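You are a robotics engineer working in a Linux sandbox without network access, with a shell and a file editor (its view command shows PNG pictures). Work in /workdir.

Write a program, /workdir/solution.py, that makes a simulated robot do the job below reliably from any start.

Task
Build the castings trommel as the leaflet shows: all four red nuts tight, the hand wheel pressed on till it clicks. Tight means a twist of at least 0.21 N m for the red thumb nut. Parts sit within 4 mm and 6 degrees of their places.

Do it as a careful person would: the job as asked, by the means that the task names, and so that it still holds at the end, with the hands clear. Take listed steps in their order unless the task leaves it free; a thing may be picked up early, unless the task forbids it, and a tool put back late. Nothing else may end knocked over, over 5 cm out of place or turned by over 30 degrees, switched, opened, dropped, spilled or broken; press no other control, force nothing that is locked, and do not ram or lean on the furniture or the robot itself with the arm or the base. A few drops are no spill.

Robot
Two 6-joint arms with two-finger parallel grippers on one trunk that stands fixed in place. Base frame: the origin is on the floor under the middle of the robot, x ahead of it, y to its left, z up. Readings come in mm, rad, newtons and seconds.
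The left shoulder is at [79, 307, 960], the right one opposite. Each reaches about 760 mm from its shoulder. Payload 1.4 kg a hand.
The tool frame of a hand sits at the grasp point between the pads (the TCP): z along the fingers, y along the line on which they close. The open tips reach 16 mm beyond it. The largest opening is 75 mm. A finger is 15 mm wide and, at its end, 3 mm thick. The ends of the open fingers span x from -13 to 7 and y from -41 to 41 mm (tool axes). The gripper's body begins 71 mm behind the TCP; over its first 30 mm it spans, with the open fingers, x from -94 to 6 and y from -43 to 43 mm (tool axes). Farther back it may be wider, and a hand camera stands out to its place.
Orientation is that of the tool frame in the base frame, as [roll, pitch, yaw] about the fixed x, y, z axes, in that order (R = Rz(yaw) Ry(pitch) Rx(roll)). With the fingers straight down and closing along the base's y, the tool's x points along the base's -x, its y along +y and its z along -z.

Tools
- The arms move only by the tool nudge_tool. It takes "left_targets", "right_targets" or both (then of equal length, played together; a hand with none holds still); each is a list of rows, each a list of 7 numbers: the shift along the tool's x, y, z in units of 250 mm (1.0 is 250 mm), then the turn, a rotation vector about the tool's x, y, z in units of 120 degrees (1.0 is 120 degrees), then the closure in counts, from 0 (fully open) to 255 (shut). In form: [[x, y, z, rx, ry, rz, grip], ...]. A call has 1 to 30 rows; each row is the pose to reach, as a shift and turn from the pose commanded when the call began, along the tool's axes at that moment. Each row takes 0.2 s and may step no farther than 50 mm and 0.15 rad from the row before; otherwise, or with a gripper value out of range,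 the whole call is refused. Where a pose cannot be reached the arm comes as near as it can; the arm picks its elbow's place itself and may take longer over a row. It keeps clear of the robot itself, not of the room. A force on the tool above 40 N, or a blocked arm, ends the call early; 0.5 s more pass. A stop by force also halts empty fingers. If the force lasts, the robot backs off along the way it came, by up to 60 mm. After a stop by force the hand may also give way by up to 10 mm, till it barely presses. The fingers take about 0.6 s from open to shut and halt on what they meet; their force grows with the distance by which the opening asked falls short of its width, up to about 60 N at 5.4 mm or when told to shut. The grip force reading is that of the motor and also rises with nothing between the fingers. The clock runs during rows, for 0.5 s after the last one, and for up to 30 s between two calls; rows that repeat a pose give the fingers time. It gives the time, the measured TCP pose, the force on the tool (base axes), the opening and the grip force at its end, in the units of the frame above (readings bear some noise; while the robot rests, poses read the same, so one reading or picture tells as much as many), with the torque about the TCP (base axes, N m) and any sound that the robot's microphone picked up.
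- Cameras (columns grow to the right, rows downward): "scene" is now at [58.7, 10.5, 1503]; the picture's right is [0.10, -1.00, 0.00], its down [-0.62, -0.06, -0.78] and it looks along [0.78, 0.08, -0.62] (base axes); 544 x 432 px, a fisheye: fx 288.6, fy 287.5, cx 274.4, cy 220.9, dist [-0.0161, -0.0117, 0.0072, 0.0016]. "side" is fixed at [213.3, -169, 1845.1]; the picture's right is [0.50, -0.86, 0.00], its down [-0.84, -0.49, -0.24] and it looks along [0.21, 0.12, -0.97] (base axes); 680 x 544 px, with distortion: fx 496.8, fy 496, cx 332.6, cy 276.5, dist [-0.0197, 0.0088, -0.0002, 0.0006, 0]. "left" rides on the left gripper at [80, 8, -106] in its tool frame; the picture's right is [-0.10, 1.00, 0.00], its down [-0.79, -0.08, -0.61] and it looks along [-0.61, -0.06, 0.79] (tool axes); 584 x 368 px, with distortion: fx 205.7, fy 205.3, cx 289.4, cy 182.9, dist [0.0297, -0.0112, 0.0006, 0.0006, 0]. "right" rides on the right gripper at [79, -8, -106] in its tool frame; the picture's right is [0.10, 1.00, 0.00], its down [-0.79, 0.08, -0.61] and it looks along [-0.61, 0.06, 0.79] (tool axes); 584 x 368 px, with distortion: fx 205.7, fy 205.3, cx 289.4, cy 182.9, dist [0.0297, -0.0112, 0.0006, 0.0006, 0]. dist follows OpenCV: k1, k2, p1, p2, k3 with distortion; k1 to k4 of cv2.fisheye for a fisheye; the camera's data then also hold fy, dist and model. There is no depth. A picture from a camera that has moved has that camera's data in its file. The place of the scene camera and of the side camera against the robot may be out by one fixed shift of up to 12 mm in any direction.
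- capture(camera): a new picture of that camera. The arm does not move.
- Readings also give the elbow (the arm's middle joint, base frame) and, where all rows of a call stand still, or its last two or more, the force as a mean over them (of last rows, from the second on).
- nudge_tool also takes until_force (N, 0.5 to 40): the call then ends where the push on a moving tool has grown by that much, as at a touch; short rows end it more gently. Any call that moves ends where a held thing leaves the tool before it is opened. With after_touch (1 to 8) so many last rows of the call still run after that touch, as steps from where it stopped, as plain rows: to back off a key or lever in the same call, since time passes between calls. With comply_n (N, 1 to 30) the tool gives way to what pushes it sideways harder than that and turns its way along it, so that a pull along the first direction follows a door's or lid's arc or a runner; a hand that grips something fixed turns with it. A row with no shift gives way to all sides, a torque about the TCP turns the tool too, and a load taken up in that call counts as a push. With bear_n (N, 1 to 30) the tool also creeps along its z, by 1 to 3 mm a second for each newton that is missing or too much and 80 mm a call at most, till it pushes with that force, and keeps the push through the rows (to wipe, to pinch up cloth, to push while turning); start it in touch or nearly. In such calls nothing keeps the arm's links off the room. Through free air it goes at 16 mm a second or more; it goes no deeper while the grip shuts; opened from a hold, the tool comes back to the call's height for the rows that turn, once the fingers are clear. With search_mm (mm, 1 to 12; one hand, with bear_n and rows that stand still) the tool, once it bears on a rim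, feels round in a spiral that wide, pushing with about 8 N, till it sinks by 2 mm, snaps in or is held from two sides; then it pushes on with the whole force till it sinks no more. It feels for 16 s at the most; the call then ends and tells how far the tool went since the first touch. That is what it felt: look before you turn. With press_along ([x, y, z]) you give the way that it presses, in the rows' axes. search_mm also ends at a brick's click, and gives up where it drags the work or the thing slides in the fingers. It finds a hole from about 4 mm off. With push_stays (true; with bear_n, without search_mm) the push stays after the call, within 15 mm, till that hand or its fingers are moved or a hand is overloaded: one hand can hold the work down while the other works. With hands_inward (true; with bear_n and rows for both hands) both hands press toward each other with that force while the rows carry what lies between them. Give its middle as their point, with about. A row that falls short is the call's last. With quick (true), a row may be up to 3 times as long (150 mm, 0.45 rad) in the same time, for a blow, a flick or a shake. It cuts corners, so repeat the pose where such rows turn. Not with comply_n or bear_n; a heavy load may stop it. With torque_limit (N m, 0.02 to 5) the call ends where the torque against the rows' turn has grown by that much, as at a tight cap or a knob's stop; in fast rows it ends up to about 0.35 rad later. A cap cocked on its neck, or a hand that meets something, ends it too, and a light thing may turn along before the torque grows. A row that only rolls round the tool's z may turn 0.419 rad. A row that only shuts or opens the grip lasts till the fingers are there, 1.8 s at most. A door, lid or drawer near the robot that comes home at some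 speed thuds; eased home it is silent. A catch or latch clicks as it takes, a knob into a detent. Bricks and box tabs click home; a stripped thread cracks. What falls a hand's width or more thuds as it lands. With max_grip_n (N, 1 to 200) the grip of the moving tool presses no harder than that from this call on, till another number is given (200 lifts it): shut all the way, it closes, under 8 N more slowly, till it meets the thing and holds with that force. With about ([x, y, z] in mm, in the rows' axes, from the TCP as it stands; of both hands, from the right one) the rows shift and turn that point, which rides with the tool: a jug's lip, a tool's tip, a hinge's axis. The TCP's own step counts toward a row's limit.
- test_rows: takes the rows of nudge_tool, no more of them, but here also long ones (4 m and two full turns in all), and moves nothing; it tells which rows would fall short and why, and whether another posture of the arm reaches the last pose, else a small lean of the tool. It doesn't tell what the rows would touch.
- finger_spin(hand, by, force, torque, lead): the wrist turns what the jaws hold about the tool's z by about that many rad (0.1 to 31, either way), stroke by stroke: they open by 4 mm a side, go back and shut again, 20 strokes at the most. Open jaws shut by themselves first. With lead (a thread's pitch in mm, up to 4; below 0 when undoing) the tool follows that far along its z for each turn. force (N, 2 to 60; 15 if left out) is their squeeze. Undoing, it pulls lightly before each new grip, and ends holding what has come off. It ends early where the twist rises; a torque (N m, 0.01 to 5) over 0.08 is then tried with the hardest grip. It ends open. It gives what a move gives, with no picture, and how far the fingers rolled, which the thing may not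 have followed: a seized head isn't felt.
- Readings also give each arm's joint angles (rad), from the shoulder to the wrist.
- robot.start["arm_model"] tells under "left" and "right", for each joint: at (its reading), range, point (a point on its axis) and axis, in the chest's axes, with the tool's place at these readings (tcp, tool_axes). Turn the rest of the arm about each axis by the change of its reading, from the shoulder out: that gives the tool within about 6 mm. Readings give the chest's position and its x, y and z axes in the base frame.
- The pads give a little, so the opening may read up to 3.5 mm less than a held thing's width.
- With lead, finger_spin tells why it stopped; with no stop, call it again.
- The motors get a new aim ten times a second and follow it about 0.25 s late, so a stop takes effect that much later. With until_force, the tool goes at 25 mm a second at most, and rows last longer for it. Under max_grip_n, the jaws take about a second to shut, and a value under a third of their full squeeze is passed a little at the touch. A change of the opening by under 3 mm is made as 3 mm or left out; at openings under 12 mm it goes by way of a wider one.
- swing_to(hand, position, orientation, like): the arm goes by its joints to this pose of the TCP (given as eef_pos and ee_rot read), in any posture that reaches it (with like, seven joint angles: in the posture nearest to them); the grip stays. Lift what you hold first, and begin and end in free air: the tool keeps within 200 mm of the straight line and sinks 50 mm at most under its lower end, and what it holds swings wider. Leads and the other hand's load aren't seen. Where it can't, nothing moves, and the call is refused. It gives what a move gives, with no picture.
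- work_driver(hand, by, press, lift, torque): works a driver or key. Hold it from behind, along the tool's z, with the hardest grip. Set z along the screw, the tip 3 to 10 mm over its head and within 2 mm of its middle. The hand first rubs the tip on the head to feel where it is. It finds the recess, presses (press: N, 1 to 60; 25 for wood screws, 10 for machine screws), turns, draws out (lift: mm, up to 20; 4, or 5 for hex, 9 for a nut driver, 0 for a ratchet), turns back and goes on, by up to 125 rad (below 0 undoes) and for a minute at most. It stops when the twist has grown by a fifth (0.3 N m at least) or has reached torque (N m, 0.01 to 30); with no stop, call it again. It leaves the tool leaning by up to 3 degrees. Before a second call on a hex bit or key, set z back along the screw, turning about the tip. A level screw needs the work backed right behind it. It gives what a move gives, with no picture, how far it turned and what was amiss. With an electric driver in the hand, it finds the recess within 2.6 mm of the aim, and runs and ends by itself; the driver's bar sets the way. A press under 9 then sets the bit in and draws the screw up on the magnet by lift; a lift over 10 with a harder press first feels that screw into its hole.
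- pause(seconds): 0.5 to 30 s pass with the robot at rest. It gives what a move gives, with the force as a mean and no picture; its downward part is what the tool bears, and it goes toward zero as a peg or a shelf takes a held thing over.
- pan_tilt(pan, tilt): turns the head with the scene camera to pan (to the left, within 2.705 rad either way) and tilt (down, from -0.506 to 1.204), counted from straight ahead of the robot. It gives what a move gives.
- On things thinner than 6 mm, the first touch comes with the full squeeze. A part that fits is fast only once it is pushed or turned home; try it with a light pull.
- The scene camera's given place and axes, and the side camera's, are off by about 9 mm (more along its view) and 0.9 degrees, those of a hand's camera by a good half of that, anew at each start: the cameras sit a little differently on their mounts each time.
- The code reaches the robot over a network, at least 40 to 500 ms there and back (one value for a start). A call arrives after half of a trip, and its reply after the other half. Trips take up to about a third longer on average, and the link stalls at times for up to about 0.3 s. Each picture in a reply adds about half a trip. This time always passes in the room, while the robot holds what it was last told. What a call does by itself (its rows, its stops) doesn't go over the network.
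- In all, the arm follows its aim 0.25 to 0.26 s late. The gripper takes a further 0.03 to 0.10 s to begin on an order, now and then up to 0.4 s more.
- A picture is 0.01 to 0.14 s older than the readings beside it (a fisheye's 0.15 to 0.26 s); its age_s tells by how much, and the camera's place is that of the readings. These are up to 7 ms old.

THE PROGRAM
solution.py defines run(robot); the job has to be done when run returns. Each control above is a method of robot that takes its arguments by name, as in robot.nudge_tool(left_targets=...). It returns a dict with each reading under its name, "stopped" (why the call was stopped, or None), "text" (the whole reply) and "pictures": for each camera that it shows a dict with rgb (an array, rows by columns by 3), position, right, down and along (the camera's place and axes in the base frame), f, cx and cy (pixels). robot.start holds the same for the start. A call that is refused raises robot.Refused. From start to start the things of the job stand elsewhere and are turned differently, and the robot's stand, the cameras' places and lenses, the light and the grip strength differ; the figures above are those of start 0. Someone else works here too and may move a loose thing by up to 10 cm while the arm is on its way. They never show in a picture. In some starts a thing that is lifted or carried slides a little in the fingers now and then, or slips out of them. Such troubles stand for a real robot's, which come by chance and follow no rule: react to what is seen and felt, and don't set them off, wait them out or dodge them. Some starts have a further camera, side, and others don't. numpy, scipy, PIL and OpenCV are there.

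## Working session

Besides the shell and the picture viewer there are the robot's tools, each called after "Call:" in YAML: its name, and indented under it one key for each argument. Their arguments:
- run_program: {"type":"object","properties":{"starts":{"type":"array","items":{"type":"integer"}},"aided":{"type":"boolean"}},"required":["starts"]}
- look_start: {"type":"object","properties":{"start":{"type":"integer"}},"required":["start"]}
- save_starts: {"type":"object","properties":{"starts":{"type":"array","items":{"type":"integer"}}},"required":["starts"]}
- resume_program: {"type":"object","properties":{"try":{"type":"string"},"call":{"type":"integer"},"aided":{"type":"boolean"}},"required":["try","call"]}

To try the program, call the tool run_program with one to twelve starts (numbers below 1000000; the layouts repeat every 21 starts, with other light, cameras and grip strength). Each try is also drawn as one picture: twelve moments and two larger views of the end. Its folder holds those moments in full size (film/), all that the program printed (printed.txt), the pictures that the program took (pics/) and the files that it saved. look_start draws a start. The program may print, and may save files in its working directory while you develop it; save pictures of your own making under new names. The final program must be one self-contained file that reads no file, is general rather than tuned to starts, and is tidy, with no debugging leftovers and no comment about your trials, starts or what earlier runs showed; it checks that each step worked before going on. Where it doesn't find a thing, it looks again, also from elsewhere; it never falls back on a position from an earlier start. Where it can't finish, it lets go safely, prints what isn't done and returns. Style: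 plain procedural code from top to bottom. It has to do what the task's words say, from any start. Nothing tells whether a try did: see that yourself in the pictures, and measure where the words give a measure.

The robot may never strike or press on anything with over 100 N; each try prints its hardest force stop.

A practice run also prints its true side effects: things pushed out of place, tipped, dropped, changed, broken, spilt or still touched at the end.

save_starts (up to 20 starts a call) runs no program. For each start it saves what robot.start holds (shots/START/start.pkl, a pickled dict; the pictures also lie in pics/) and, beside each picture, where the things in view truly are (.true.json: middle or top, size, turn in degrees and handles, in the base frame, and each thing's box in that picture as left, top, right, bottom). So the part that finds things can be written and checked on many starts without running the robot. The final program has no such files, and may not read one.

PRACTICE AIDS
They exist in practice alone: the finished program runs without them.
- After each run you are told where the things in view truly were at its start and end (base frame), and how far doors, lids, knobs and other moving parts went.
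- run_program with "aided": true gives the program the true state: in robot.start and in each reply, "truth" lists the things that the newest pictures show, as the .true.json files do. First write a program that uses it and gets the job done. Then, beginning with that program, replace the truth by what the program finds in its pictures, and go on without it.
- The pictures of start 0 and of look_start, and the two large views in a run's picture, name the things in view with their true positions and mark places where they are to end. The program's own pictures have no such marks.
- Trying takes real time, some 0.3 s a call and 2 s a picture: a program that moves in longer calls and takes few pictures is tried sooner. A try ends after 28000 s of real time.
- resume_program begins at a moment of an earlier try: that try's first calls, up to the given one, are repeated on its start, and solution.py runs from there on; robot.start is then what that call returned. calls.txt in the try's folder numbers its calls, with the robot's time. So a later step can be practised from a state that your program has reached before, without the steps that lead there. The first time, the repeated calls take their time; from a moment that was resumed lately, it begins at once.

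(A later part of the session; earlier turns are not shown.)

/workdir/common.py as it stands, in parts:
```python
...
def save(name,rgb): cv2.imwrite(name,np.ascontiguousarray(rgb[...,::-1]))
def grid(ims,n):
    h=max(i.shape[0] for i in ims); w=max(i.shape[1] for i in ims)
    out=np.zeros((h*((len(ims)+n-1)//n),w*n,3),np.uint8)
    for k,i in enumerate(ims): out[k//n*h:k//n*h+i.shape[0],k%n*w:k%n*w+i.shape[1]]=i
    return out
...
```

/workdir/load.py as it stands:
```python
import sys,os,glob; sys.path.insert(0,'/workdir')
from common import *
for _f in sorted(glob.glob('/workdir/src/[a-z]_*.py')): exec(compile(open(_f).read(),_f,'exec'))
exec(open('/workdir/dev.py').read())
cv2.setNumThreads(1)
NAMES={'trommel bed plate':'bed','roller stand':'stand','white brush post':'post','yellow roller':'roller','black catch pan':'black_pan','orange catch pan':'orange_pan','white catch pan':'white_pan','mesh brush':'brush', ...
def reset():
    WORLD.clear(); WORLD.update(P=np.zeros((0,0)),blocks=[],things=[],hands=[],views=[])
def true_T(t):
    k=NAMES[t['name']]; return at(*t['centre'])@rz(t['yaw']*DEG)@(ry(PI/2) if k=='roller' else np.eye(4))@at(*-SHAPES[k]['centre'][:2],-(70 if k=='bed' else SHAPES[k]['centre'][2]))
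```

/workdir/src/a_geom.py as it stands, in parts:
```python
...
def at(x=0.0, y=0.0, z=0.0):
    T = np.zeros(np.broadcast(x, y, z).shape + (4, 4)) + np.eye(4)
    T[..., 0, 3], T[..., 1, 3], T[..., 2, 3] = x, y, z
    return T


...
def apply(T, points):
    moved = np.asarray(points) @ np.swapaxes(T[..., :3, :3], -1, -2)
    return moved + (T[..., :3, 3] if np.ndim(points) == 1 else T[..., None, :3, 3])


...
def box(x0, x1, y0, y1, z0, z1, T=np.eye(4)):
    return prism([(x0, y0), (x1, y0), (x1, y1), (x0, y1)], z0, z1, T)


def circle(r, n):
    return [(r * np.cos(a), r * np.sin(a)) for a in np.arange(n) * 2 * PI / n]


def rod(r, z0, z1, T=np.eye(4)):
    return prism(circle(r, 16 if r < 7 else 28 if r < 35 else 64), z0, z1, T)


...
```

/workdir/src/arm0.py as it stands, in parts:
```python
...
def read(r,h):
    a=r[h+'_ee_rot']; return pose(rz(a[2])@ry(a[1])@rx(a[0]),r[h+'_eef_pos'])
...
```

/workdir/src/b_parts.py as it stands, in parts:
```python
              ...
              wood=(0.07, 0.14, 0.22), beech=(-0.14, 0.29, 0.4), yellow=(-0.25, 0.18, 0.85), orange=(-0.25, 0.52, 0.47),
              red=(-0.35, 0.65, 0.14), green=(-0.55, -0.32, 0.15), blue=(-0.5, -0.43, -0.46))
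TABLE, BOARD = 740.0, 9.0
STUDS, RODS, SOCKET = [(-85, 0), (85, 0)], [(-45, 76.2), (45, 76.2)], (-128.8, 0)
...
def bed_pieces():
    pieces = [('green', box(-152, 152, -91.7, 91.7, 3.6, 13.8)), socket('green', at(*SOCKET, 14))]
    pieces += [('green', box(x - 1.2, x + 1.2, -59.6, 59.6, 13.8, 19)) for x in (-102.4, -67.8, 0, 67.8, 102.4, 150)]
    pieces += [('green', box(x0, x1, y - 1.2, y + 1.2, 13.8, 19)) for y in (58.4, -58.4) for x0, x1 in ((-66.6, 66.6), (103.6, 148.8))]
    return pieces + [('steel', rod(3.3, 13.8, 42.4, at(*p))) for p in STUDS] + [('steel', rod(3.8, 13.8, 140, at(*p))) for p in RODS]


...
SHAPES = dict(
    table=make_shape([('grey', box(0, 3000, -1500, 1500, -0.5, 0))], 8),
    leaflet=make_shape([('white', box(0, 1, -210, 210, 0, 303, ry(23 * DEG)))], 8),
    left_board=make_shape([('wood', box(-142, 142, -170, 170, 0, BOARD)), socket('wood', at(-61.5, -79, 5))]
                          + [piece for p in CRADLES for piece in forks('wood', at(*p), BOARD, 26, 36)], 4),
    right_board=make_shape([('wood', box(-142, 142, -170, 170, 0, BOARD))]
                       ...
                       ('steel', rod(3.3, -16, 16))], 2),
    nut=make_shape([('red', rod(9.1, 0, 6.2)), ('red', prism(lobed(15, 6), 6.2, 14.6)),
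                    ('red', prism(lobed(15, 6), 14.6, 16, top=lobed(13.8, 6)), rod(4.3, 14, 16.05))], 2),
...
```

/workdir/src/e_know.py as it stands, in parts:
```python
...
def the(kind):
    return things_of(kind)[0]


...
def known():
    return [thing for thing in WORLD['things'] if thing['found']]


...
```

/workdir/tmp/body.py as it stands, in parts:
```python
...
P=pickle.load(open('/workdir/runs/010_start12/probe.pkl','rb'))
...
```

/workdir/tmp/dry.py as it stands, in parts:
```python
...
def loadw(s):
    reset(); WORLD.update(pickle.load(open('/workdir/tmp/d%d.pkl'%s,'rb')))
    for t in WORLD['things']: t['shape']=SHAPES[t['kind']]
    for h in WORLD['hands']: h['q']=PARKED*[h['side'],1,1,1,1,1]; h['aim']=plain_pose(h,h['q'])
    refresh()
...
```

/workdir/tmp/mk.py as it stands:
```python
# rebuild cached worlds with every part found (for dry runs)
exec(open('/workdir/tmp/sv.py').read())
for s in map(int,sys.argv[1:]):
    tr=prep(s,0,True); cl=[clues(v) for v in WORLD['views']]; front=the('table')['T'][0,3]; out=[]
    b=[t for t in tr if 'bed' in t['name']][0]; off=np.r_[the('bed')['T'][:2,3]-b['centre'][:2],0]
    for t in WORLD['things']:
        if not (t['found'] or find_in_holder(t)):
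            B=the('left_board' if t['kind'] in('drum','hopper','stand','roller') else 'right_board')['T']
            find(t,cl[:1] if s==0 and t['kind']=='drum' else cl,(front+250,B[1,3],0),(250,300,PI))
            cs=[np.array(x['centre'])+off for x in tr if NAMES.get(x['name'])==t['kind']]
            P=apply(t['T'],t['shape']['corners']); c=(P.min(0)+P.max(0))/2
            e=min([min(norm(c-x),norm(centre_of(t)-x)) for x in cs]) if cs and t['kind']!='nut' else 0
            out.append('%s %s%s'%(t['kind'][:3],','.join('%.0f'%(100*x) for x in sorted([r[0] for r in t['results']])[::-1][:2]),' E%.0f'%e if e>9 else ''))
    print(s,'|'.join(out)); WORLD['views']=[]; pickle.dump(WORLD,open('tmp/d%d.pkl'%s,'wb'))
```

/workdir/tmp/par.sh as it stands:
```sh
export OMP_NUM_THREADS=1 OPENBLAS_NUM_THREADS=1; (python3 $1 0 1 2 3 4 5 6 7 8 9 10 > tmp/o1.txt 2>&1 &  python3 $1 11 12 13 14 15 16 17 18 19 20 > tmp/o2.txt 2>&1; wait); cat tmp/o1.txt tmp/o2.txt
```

View /workdir/tmp/v.png

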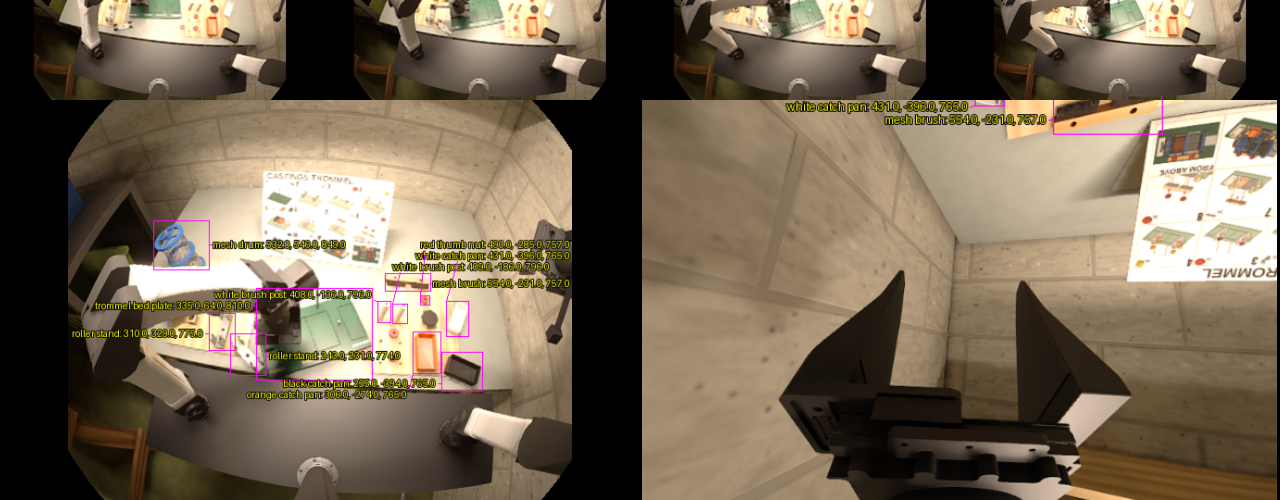

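```bash
cd /workdir
python3 - <<'EOF'
p='/workdir/src/b_parts.py'; s=open(p).read()
s=s.replace("""    pieces += [('green', box(x - 1.2""","""    pieces += [('black', box(-1, 1, -1, 1, 0, 3.6, at(x, y))) for x in (130, -130) for y in (70, -70)]
    pieces += [('green', box(x - 1.2""",1)
s=s.replace("('red', rod(9.1, 0, 6.2))","('brass', rod(9, 0, 6.2))").replace("red=(-0.35","brass=(-0.3, 0.25, 0.6), red=(-0.35")
open(p,'w').write(s)
EOF
sh tmp/par.sh tmp/mk.py | sed 's/,[0-9]*//g' | cut -c1-170; cat > tmp/top.py <<'EOF'
exec(open('/workdir/tmp/dry.py').read())
def topv(s=0.3):
    im=np.full((int(620*s),int(1200*s),3),255,np.uint8); f=lambda P:np.c_[(680-P[:,1])*s,(770-P[:,0])*s].astype(np.int32)
    for t in known():
        c=dict(table=(225,225,225),bed=(60,150,80),left_board=(230,200,150),right_board=(230,200,150),nut=(220,0,0),roller=(220,180,0),drum=(0,80,220),orange_pan=(255,120,0),black_pan=(0,0,0),wheel=(0,0,0),brush=(140,80,20),leaflet=(200,200,255)).get(t['kind'],(120,120,120))
        cv2.fillConvexPoly(im,cv2.convexHull(f(apply(t['T'],t['shape']['corners']))),c)
    for p in RODS+[SOCKET]: cv2.circle(im,tuple(f(apply(the('bed')['T'],[(*p,0)]))[0].tolist()),2 if p!=SOCKET else 4,(0,0,0),-1)
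    return im
if sys.argv[0].endswith('top.py'):
    ims=[]
    for s in range(21):
        loadw(s); L,R=(apply(the(k+'_board')['T'],SHAPES[k+'_board']['corners'])[:,1] for k in('left','right'))
        im=topv(); cv2.putText(im,'%d gap %.0f mid %.0f front %.0f'%(s,L.min()-R.max(),(L.min()+R.max())/2,the('table')['T'][0,3]),(3,14),0,0.45,(0,0,0),1); ims.append(im)
    save('tmp/v.png',grid(ims,4))
EOF
python3 tmp/top.py
```

```text
0 dru 37|ora 34|bla 41|whe 41|bru 35|nut 44|nut 39|nut 44|nut 41|whi 22|hop 29|sta 27|sta 23
1 dru 34|ora 40|bla 36|whe 41|bru 51|nut 45|nut 43|nut 45|nut 40|whi 31|hop 27|sta 23|sta 21
2 dru 37|ora 43|bla 41|whe 29|bru 32|nut 49|nut 44|nut 44|nut 50|whi 30|hop 23|sta 26|sta 24
3 dru 36|ora 43|bla 32|whe 41|bru 31|nut 47|nut 41|nut 42|nut 37|whi 27|hop 24|sta 24|sta 21
4 dru 41|ora 41|bla 36|whe 32|bru 32|nut 44|nut 45|nut 43|nut 26|whi 28|hop 31|sta 23|sta 23
5 dru 31|ora 37|bla 41|whe 44|bru 44|rol 25|rol 20|nut 43|nut 41|nut 45|nut 32|whi 29|hop 33|sta 27|sta 17 E10
6 dru 36|ora 41|bla 32|whe 43|bru 49|nut 48|nut 46|nut 42|nut 39|whi 23|hop 23|sta 27|sta 21
7 dru 35|ora 34|bla 34|whe 37|bru 34|nut 44|nut 35|nut 41|nut 43|whi 26|hop 26|sta 24|sta 21
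8 dru 43|ora 43|bla 37|whe 35|bru 27|nut 36|nut 39|nut 35|nut 26|whi 25|hop 30|sta 27|sta 23
9 dru 41|ora 42|bla 42|whe 34|bru 46|nut 50|nut 48|nut 42|nut 47|whi 26|hop 30|sta 27|sta 25
10 dru 40|ora 38|bla 42|whe 30|bru 21|nut 44|nut 39|nut 42|nut 22|whi 21 E10|hop 24|sta 26|sta 17
11 dru 39|ora 38|bla 44|whe 36|bru 51|nut 48|nut 43|nut 45|nut 26|whi 31|hop 37|sta 26|sta 26
12 dru 32|ora 36|bla 45|whe 40|bru 35|nut 46|nut 45|nut 44|nut 42|whi 24|hop 27|sta 25|sta 22
13 dru 36|ora 45|bla 41|whe 37|bru 29|nut 49|nut 47|nut 48|nut 43|whi 29|hop 39|sta 28|sta 21
14 dru 46|ora 43|bla 30|whe 38|bru 27|nut 41|nut 38|nut 43|nut 40|whi 25|hop 35|sta 34|sta 26
15 dru 41|ora 48|bla 44|whe 43|bru 30|nut 41|nut 42|nut 34|nut 22|whi 24|hop 27|sta 25|sta 25
16 dru 47|ora 40|bla 39|whe 36|bru 54|nut 45|nut 47|nut 45|nut 40|whi 25|hop 33|sta 24|sta 25
17 dru 35|ora 34|bla 40|whe 44|bru 34|nut 48|nut 40|nut 46|nut 45|whi 30|hop 30|sta 24|sta 25
18 dru 28|ora 43|bla 34|whe 35|bru 30|nut 46|nut 44|nut 44|nut 35|whi 26|hop 17|sta 23|sta 21
19 dru 35|ora 38|bla 33|whe 35|bru 34|nut 42|nut 44|nut 45|nut 42|whi 26|hop 29|sta 23|sta 21
20 dru 35|ora 42|bla 35|whe 36|bru 40|nut 43|nut 37|nut 44|nut 40|whi 25|hop 34|sta 26|sta 24
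```

View /workdir/tmp/v.png

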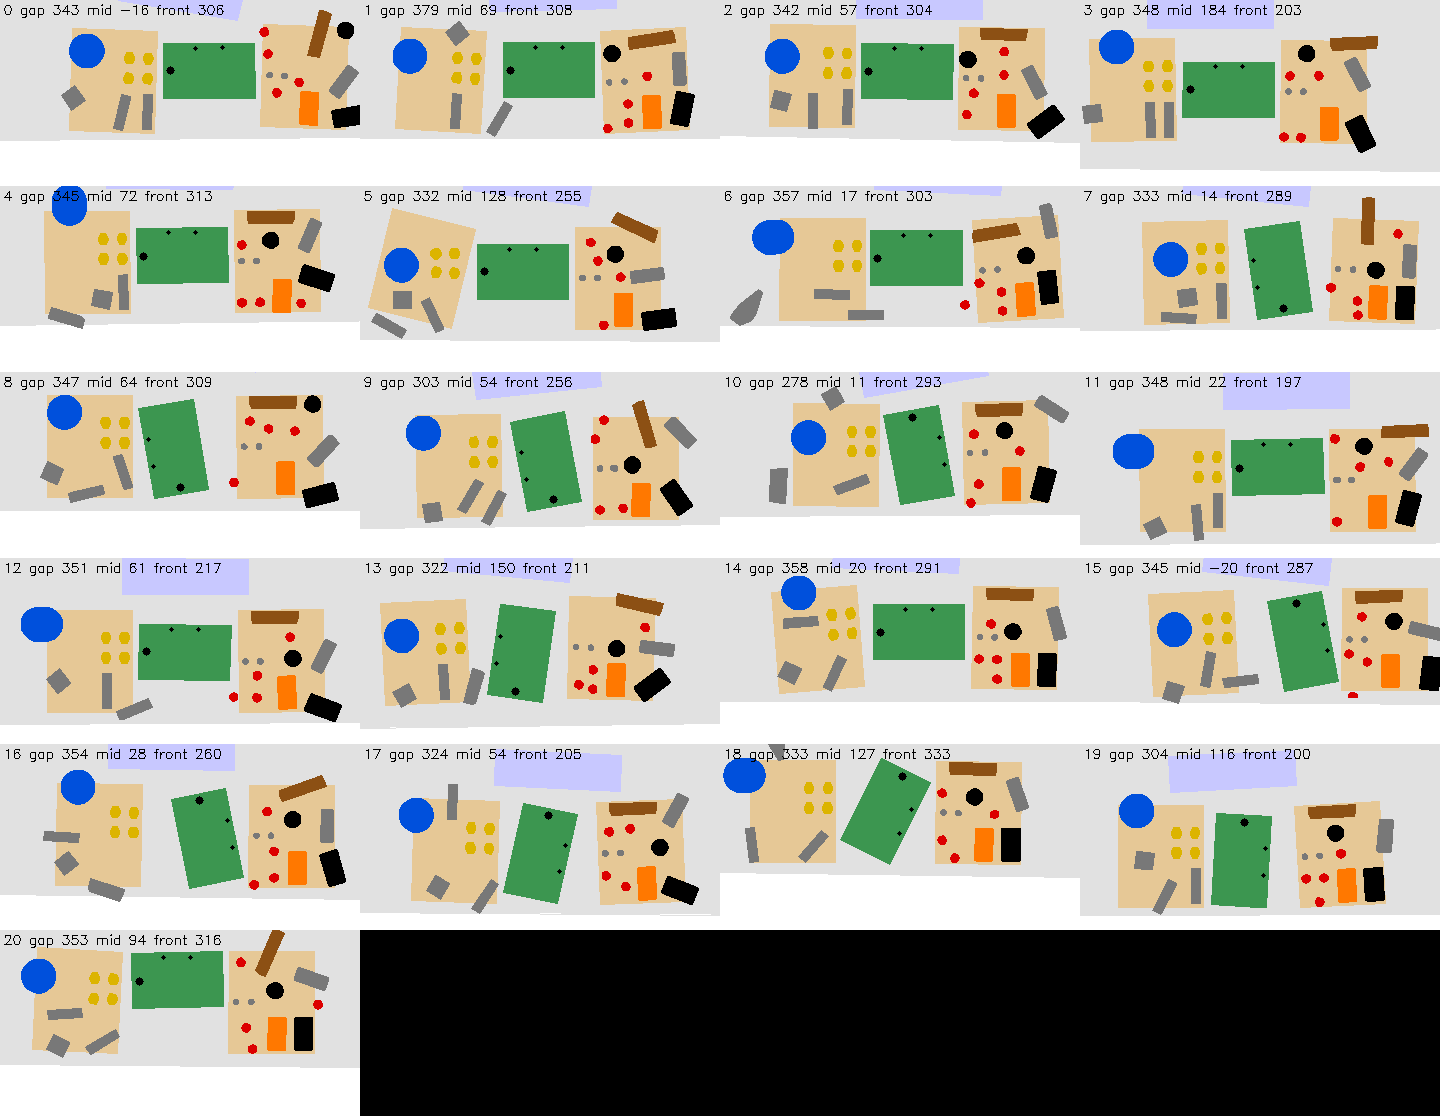

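```bash
cd /workdir && export OMP_NUM_THREADS=1 OPENBLAS_NUM_THREADS=1; awk '$1>=22 && $1<=92' runs/010_start33/log.txt | grep -v 'at grasp\|==' | sed 's/left_:[^ ]* //g; s/right:[^ ]* //g; s/  */ /g; s/.pic c=left//' | cut -c1-80 | tr '\n' ';'; python3 snap.py 010_start33 83 85 89 92 --s 3.4 --crop 202,100,382,250 --cols 2 --k roller,stand,bed
```

```text
 22 46 found r=tab lea29 bed24 lef18 rig17 dru29 ora39 bla45 whe45 bru31 rol rol; 22 46  f=fing+:0.93(0.3) bed:0.59(4.2) left_:0.60(3.9); 22 46 plan stand hand=left cost=3.50 k=47 spot=False; 24 61  f=fing+:0.83(1.6) bed:0.60(2.9) stand:0.52(1.8); 27 68 shut width=21.40 due=22; 30 75  f=bed:0.61(1.9) stand:0.71(1.0); 32 78 hover off=[-2.3 -0.2 33. ]; 32 78  f=bed:0.58(1.1) stand:0.69(0.1); 33 81 peck off=[ 0.3 -0.8 -5.3]; 34 83 down off=[0.2 0.9 5.7]; 35 85 seated off=[-0.1 1.2 6. ]; 36 85 seen off=[0.2 1.1 6.4]; 36 85  f=bed:0.60(0.9) stand:0.71(0.1); 39 89 left good=True fit=[ 1.4 0.9 1.9 -0.1 -0.3 -0.2]; 39 89  f=bed:0.61(1.8) stand:0.74(3.3); 39 89 plan stand hand=left cost=3.00 k=24 spot=False; 41 92  f=fing+:0.91(1.2) bed:0.60(2.2) stand:0.59(1.2); 44 100 shut width=29.20 due=30; 47 105  f=bed:0.52(1.2) stand:0.65(1.4); 49 108 hover off=[-0.8 -0.4 33.7]; 49 108  f=bed:0.52(0.8) stand:0.61(0.2); 50 111 peck off=[ 0.3 -0.4 -6.2]; 51 113 down off=[1. 0.2 5.8]; 52 116 seated off=[-0.4 1.5 5.9]; 53 116 seen off=[0.8 1.4 5.8]; 53 116  f=bed:0.53(1.6) stand:0.61(0.1); 56 119 left good=True fit=[ 0.3 -1. 2.7 -0.2 -0.3 -0.4]; 56 119  f=fing+:0.84(1.7) bed:0.54(1.3) stand:0.68(4.1); 56 119 plan roller hand=left cost=0.48 k=4 spot=False; 58 124  f=rolle:0.66(1.2); 61 131 shut width=34.30 due=36; 65 141  f=bed:0.62(0.9) rolle:0.58(0.3); 67 144 hover off=[ 1.2 -1.1 32.4]; 67 144  f=bed:0.59(0.7) rolle:0.59(0.1); 68 147 peck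 off=[-0. 0.1 -5.7]; 69 149 down off=[1.3 1.3 2. ]; 70 152 seated off=[0.4 2.4 2.6]; 71 152 seen off=[1.1 1.9 2.6]; 71 152  f=bed:0.58(1.0) rolle:0.43(0.2); 74 155 left good=True fit=[ 2. -1.5 2.7 -0.2 -0.6 -0.3]; 74 155  f=bed:0.63(2.0) rolle:0.64(2.0); 74 155 plan roller hand=left cost=0.44 k=5 spot=False; 77 164  f=rolle:0.66(0.8); 80 170 shut width=34.50 due=36; 83 179  f=bed:0.59(1.4) rolle:0.49(6.0); 85 182 hover off=[ 0.5 -0.9 33.1]; 85 182  f=bed:0.60(0.5) rolle:0.41(0.5); 86 185 peck off=[-0.1 -0.3 -6.3]; 87 187 down off=[ 5.6 1.8 17. ]; 88 190 seated off=[ 7.2 2.3 17.2]; 89 190 seen off=[ 8.1 1. 18.3]; 89 190  f=bed:0.57(2.4) rolle:0.44(0.6); 92 193 left good=False fit=[-1.8 -2.2 -0.5 -0.8 0.6 -1.1]; 92 193  f=bed:0.60(1.5) rolle:0.29(6.4); 92 193 plan roller hand=left cost=0.55 k=1 spot=False;
```

View /workdir/tmp/v.png

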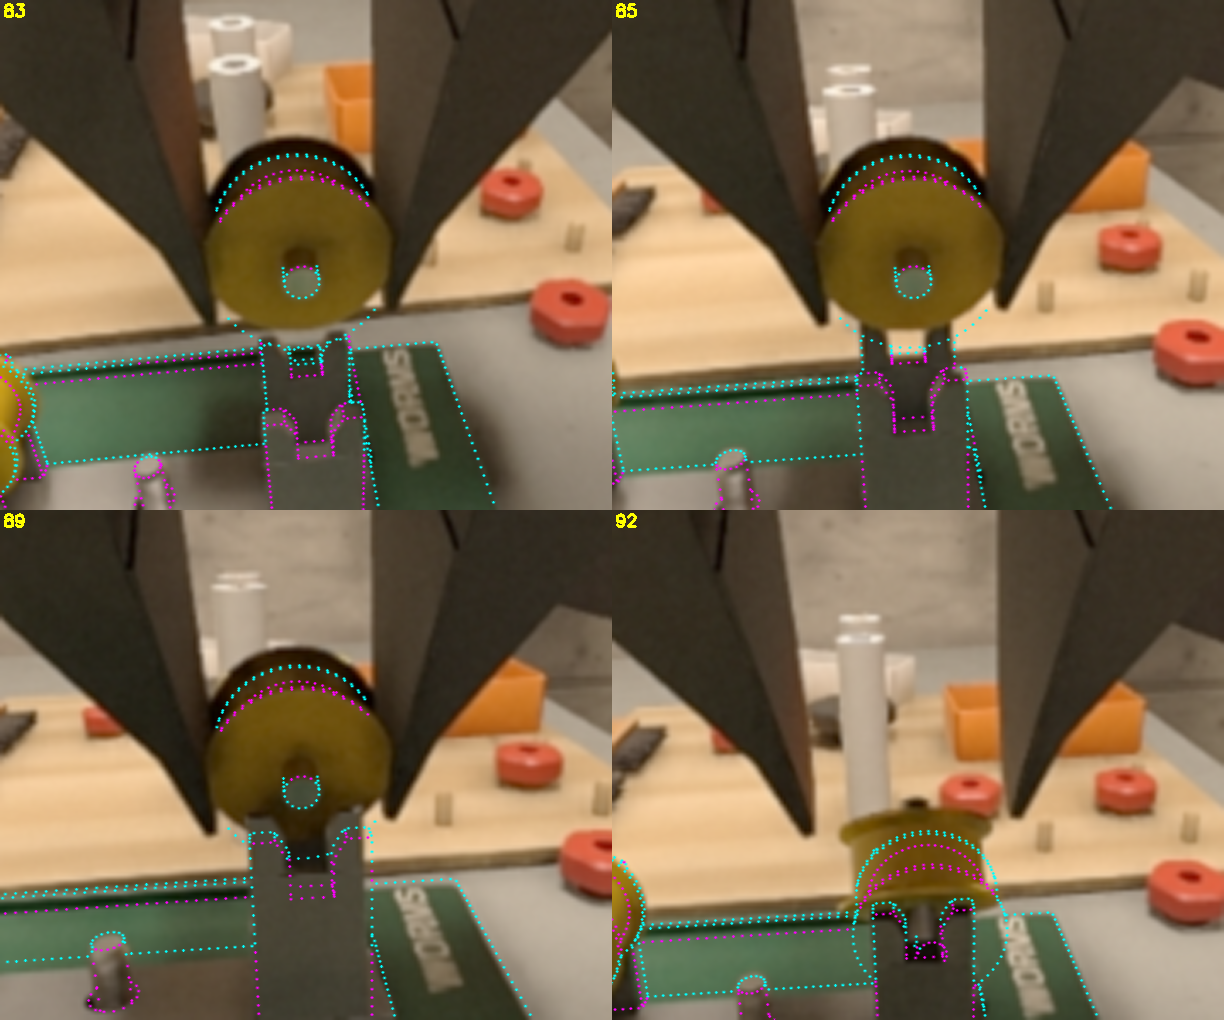

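```bash
cd /workdir && ls . src dev tmp runs 2>/dev/null | head -150 && wc src/*.py
```

```text
.:
__pycache__
build.sh
common.py
dev
dev.py
dims.json
kin.py
lg.sh
load.py
pics
pm.py
runs
shots
snap.py
solution.py
src
start0
tmp

dev:
harness.py
x1.py
x2.py

runs:
003_start12
004_start33
005_start33
006_start33
007_start0
007_start1
007_start10
007_start11
007_start2
007_start3
007_start4
007_start5
007_start6
007_start7
007_start8
007_start9
008_start12
008_start13
008_start14
008_start15
008_start16
008_start17
008_start18
008_start19
008_start20
009_start12
009_start33
009_start54
009_start75
009_start96
010_start117
010_start12
010_start138
010_start159
010_start16
010_start33
010_start37
010_start54
010_start58
010_start75
010_start96

src:
a_geom.py
arm0.py
b_parts.py
c_see.py
d_arm.py
e1.py
e2.py
e3.py
e_know.py
ex.py
f_find.py
g_move.py
h_plan.py
i_look.py
j_act.py
k_job.py

tmp:
a.png
armfit.py
b.png
ba.pkl
ba.py
body.py
cal33.pkl
cmp.py
d0.pkl
d1.pkl
d10.pkl
d11.pkl
d12.pkl
d13.pkl
d14.pkl
d15.pkl
d16.pkl
d17.pkl
d18.pkl
d19.pkl
d2.pkl
d20.pkl
d3.pkl
d4.pkl
d5.pkl
d6.pkl
d7.pkl
d8.pkl
d9.pkl
dry.py
f0.png
f1.png
f10.png
f11.png
f12.png
f13.png
f14.png
f15.png
f16.png
f17.png
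f18.png
f19.png
f2.png
f20.png
f3.png
f4.png
f5.png
f6.png
f7.png
f8.png
f9.png
ff.py
fs.py
mk.py
mount33.pkl
o1
o1.txt
o2
o2.txt
par.sh
planes.py
q.py
  204  1034  7490 src/a_geom.py
   41   118  2049 src/arm0.py
  103   884  6151 src/b_parts.py
  172  1335  9516 src/c_see.py
   43   276  1914 src/d_arm.py
   29    76  1485 src/e1.py
   23    95  1470 src/e2.py
   58   178  3208 src/e3.py
  174   935  7480 src/e_know.py
   63   223  3497 src/ex.py
  242  1844 14037 src/f_find.py
  214  1404 10708 src/g_move.py
  153  1228  9064 src/h_plan.py
   93   542  4636 src/i_look.py
  145   789  6504 src/j_act.py
    9   107   678 src/k_job.py
 1766 11068 89887 total
```

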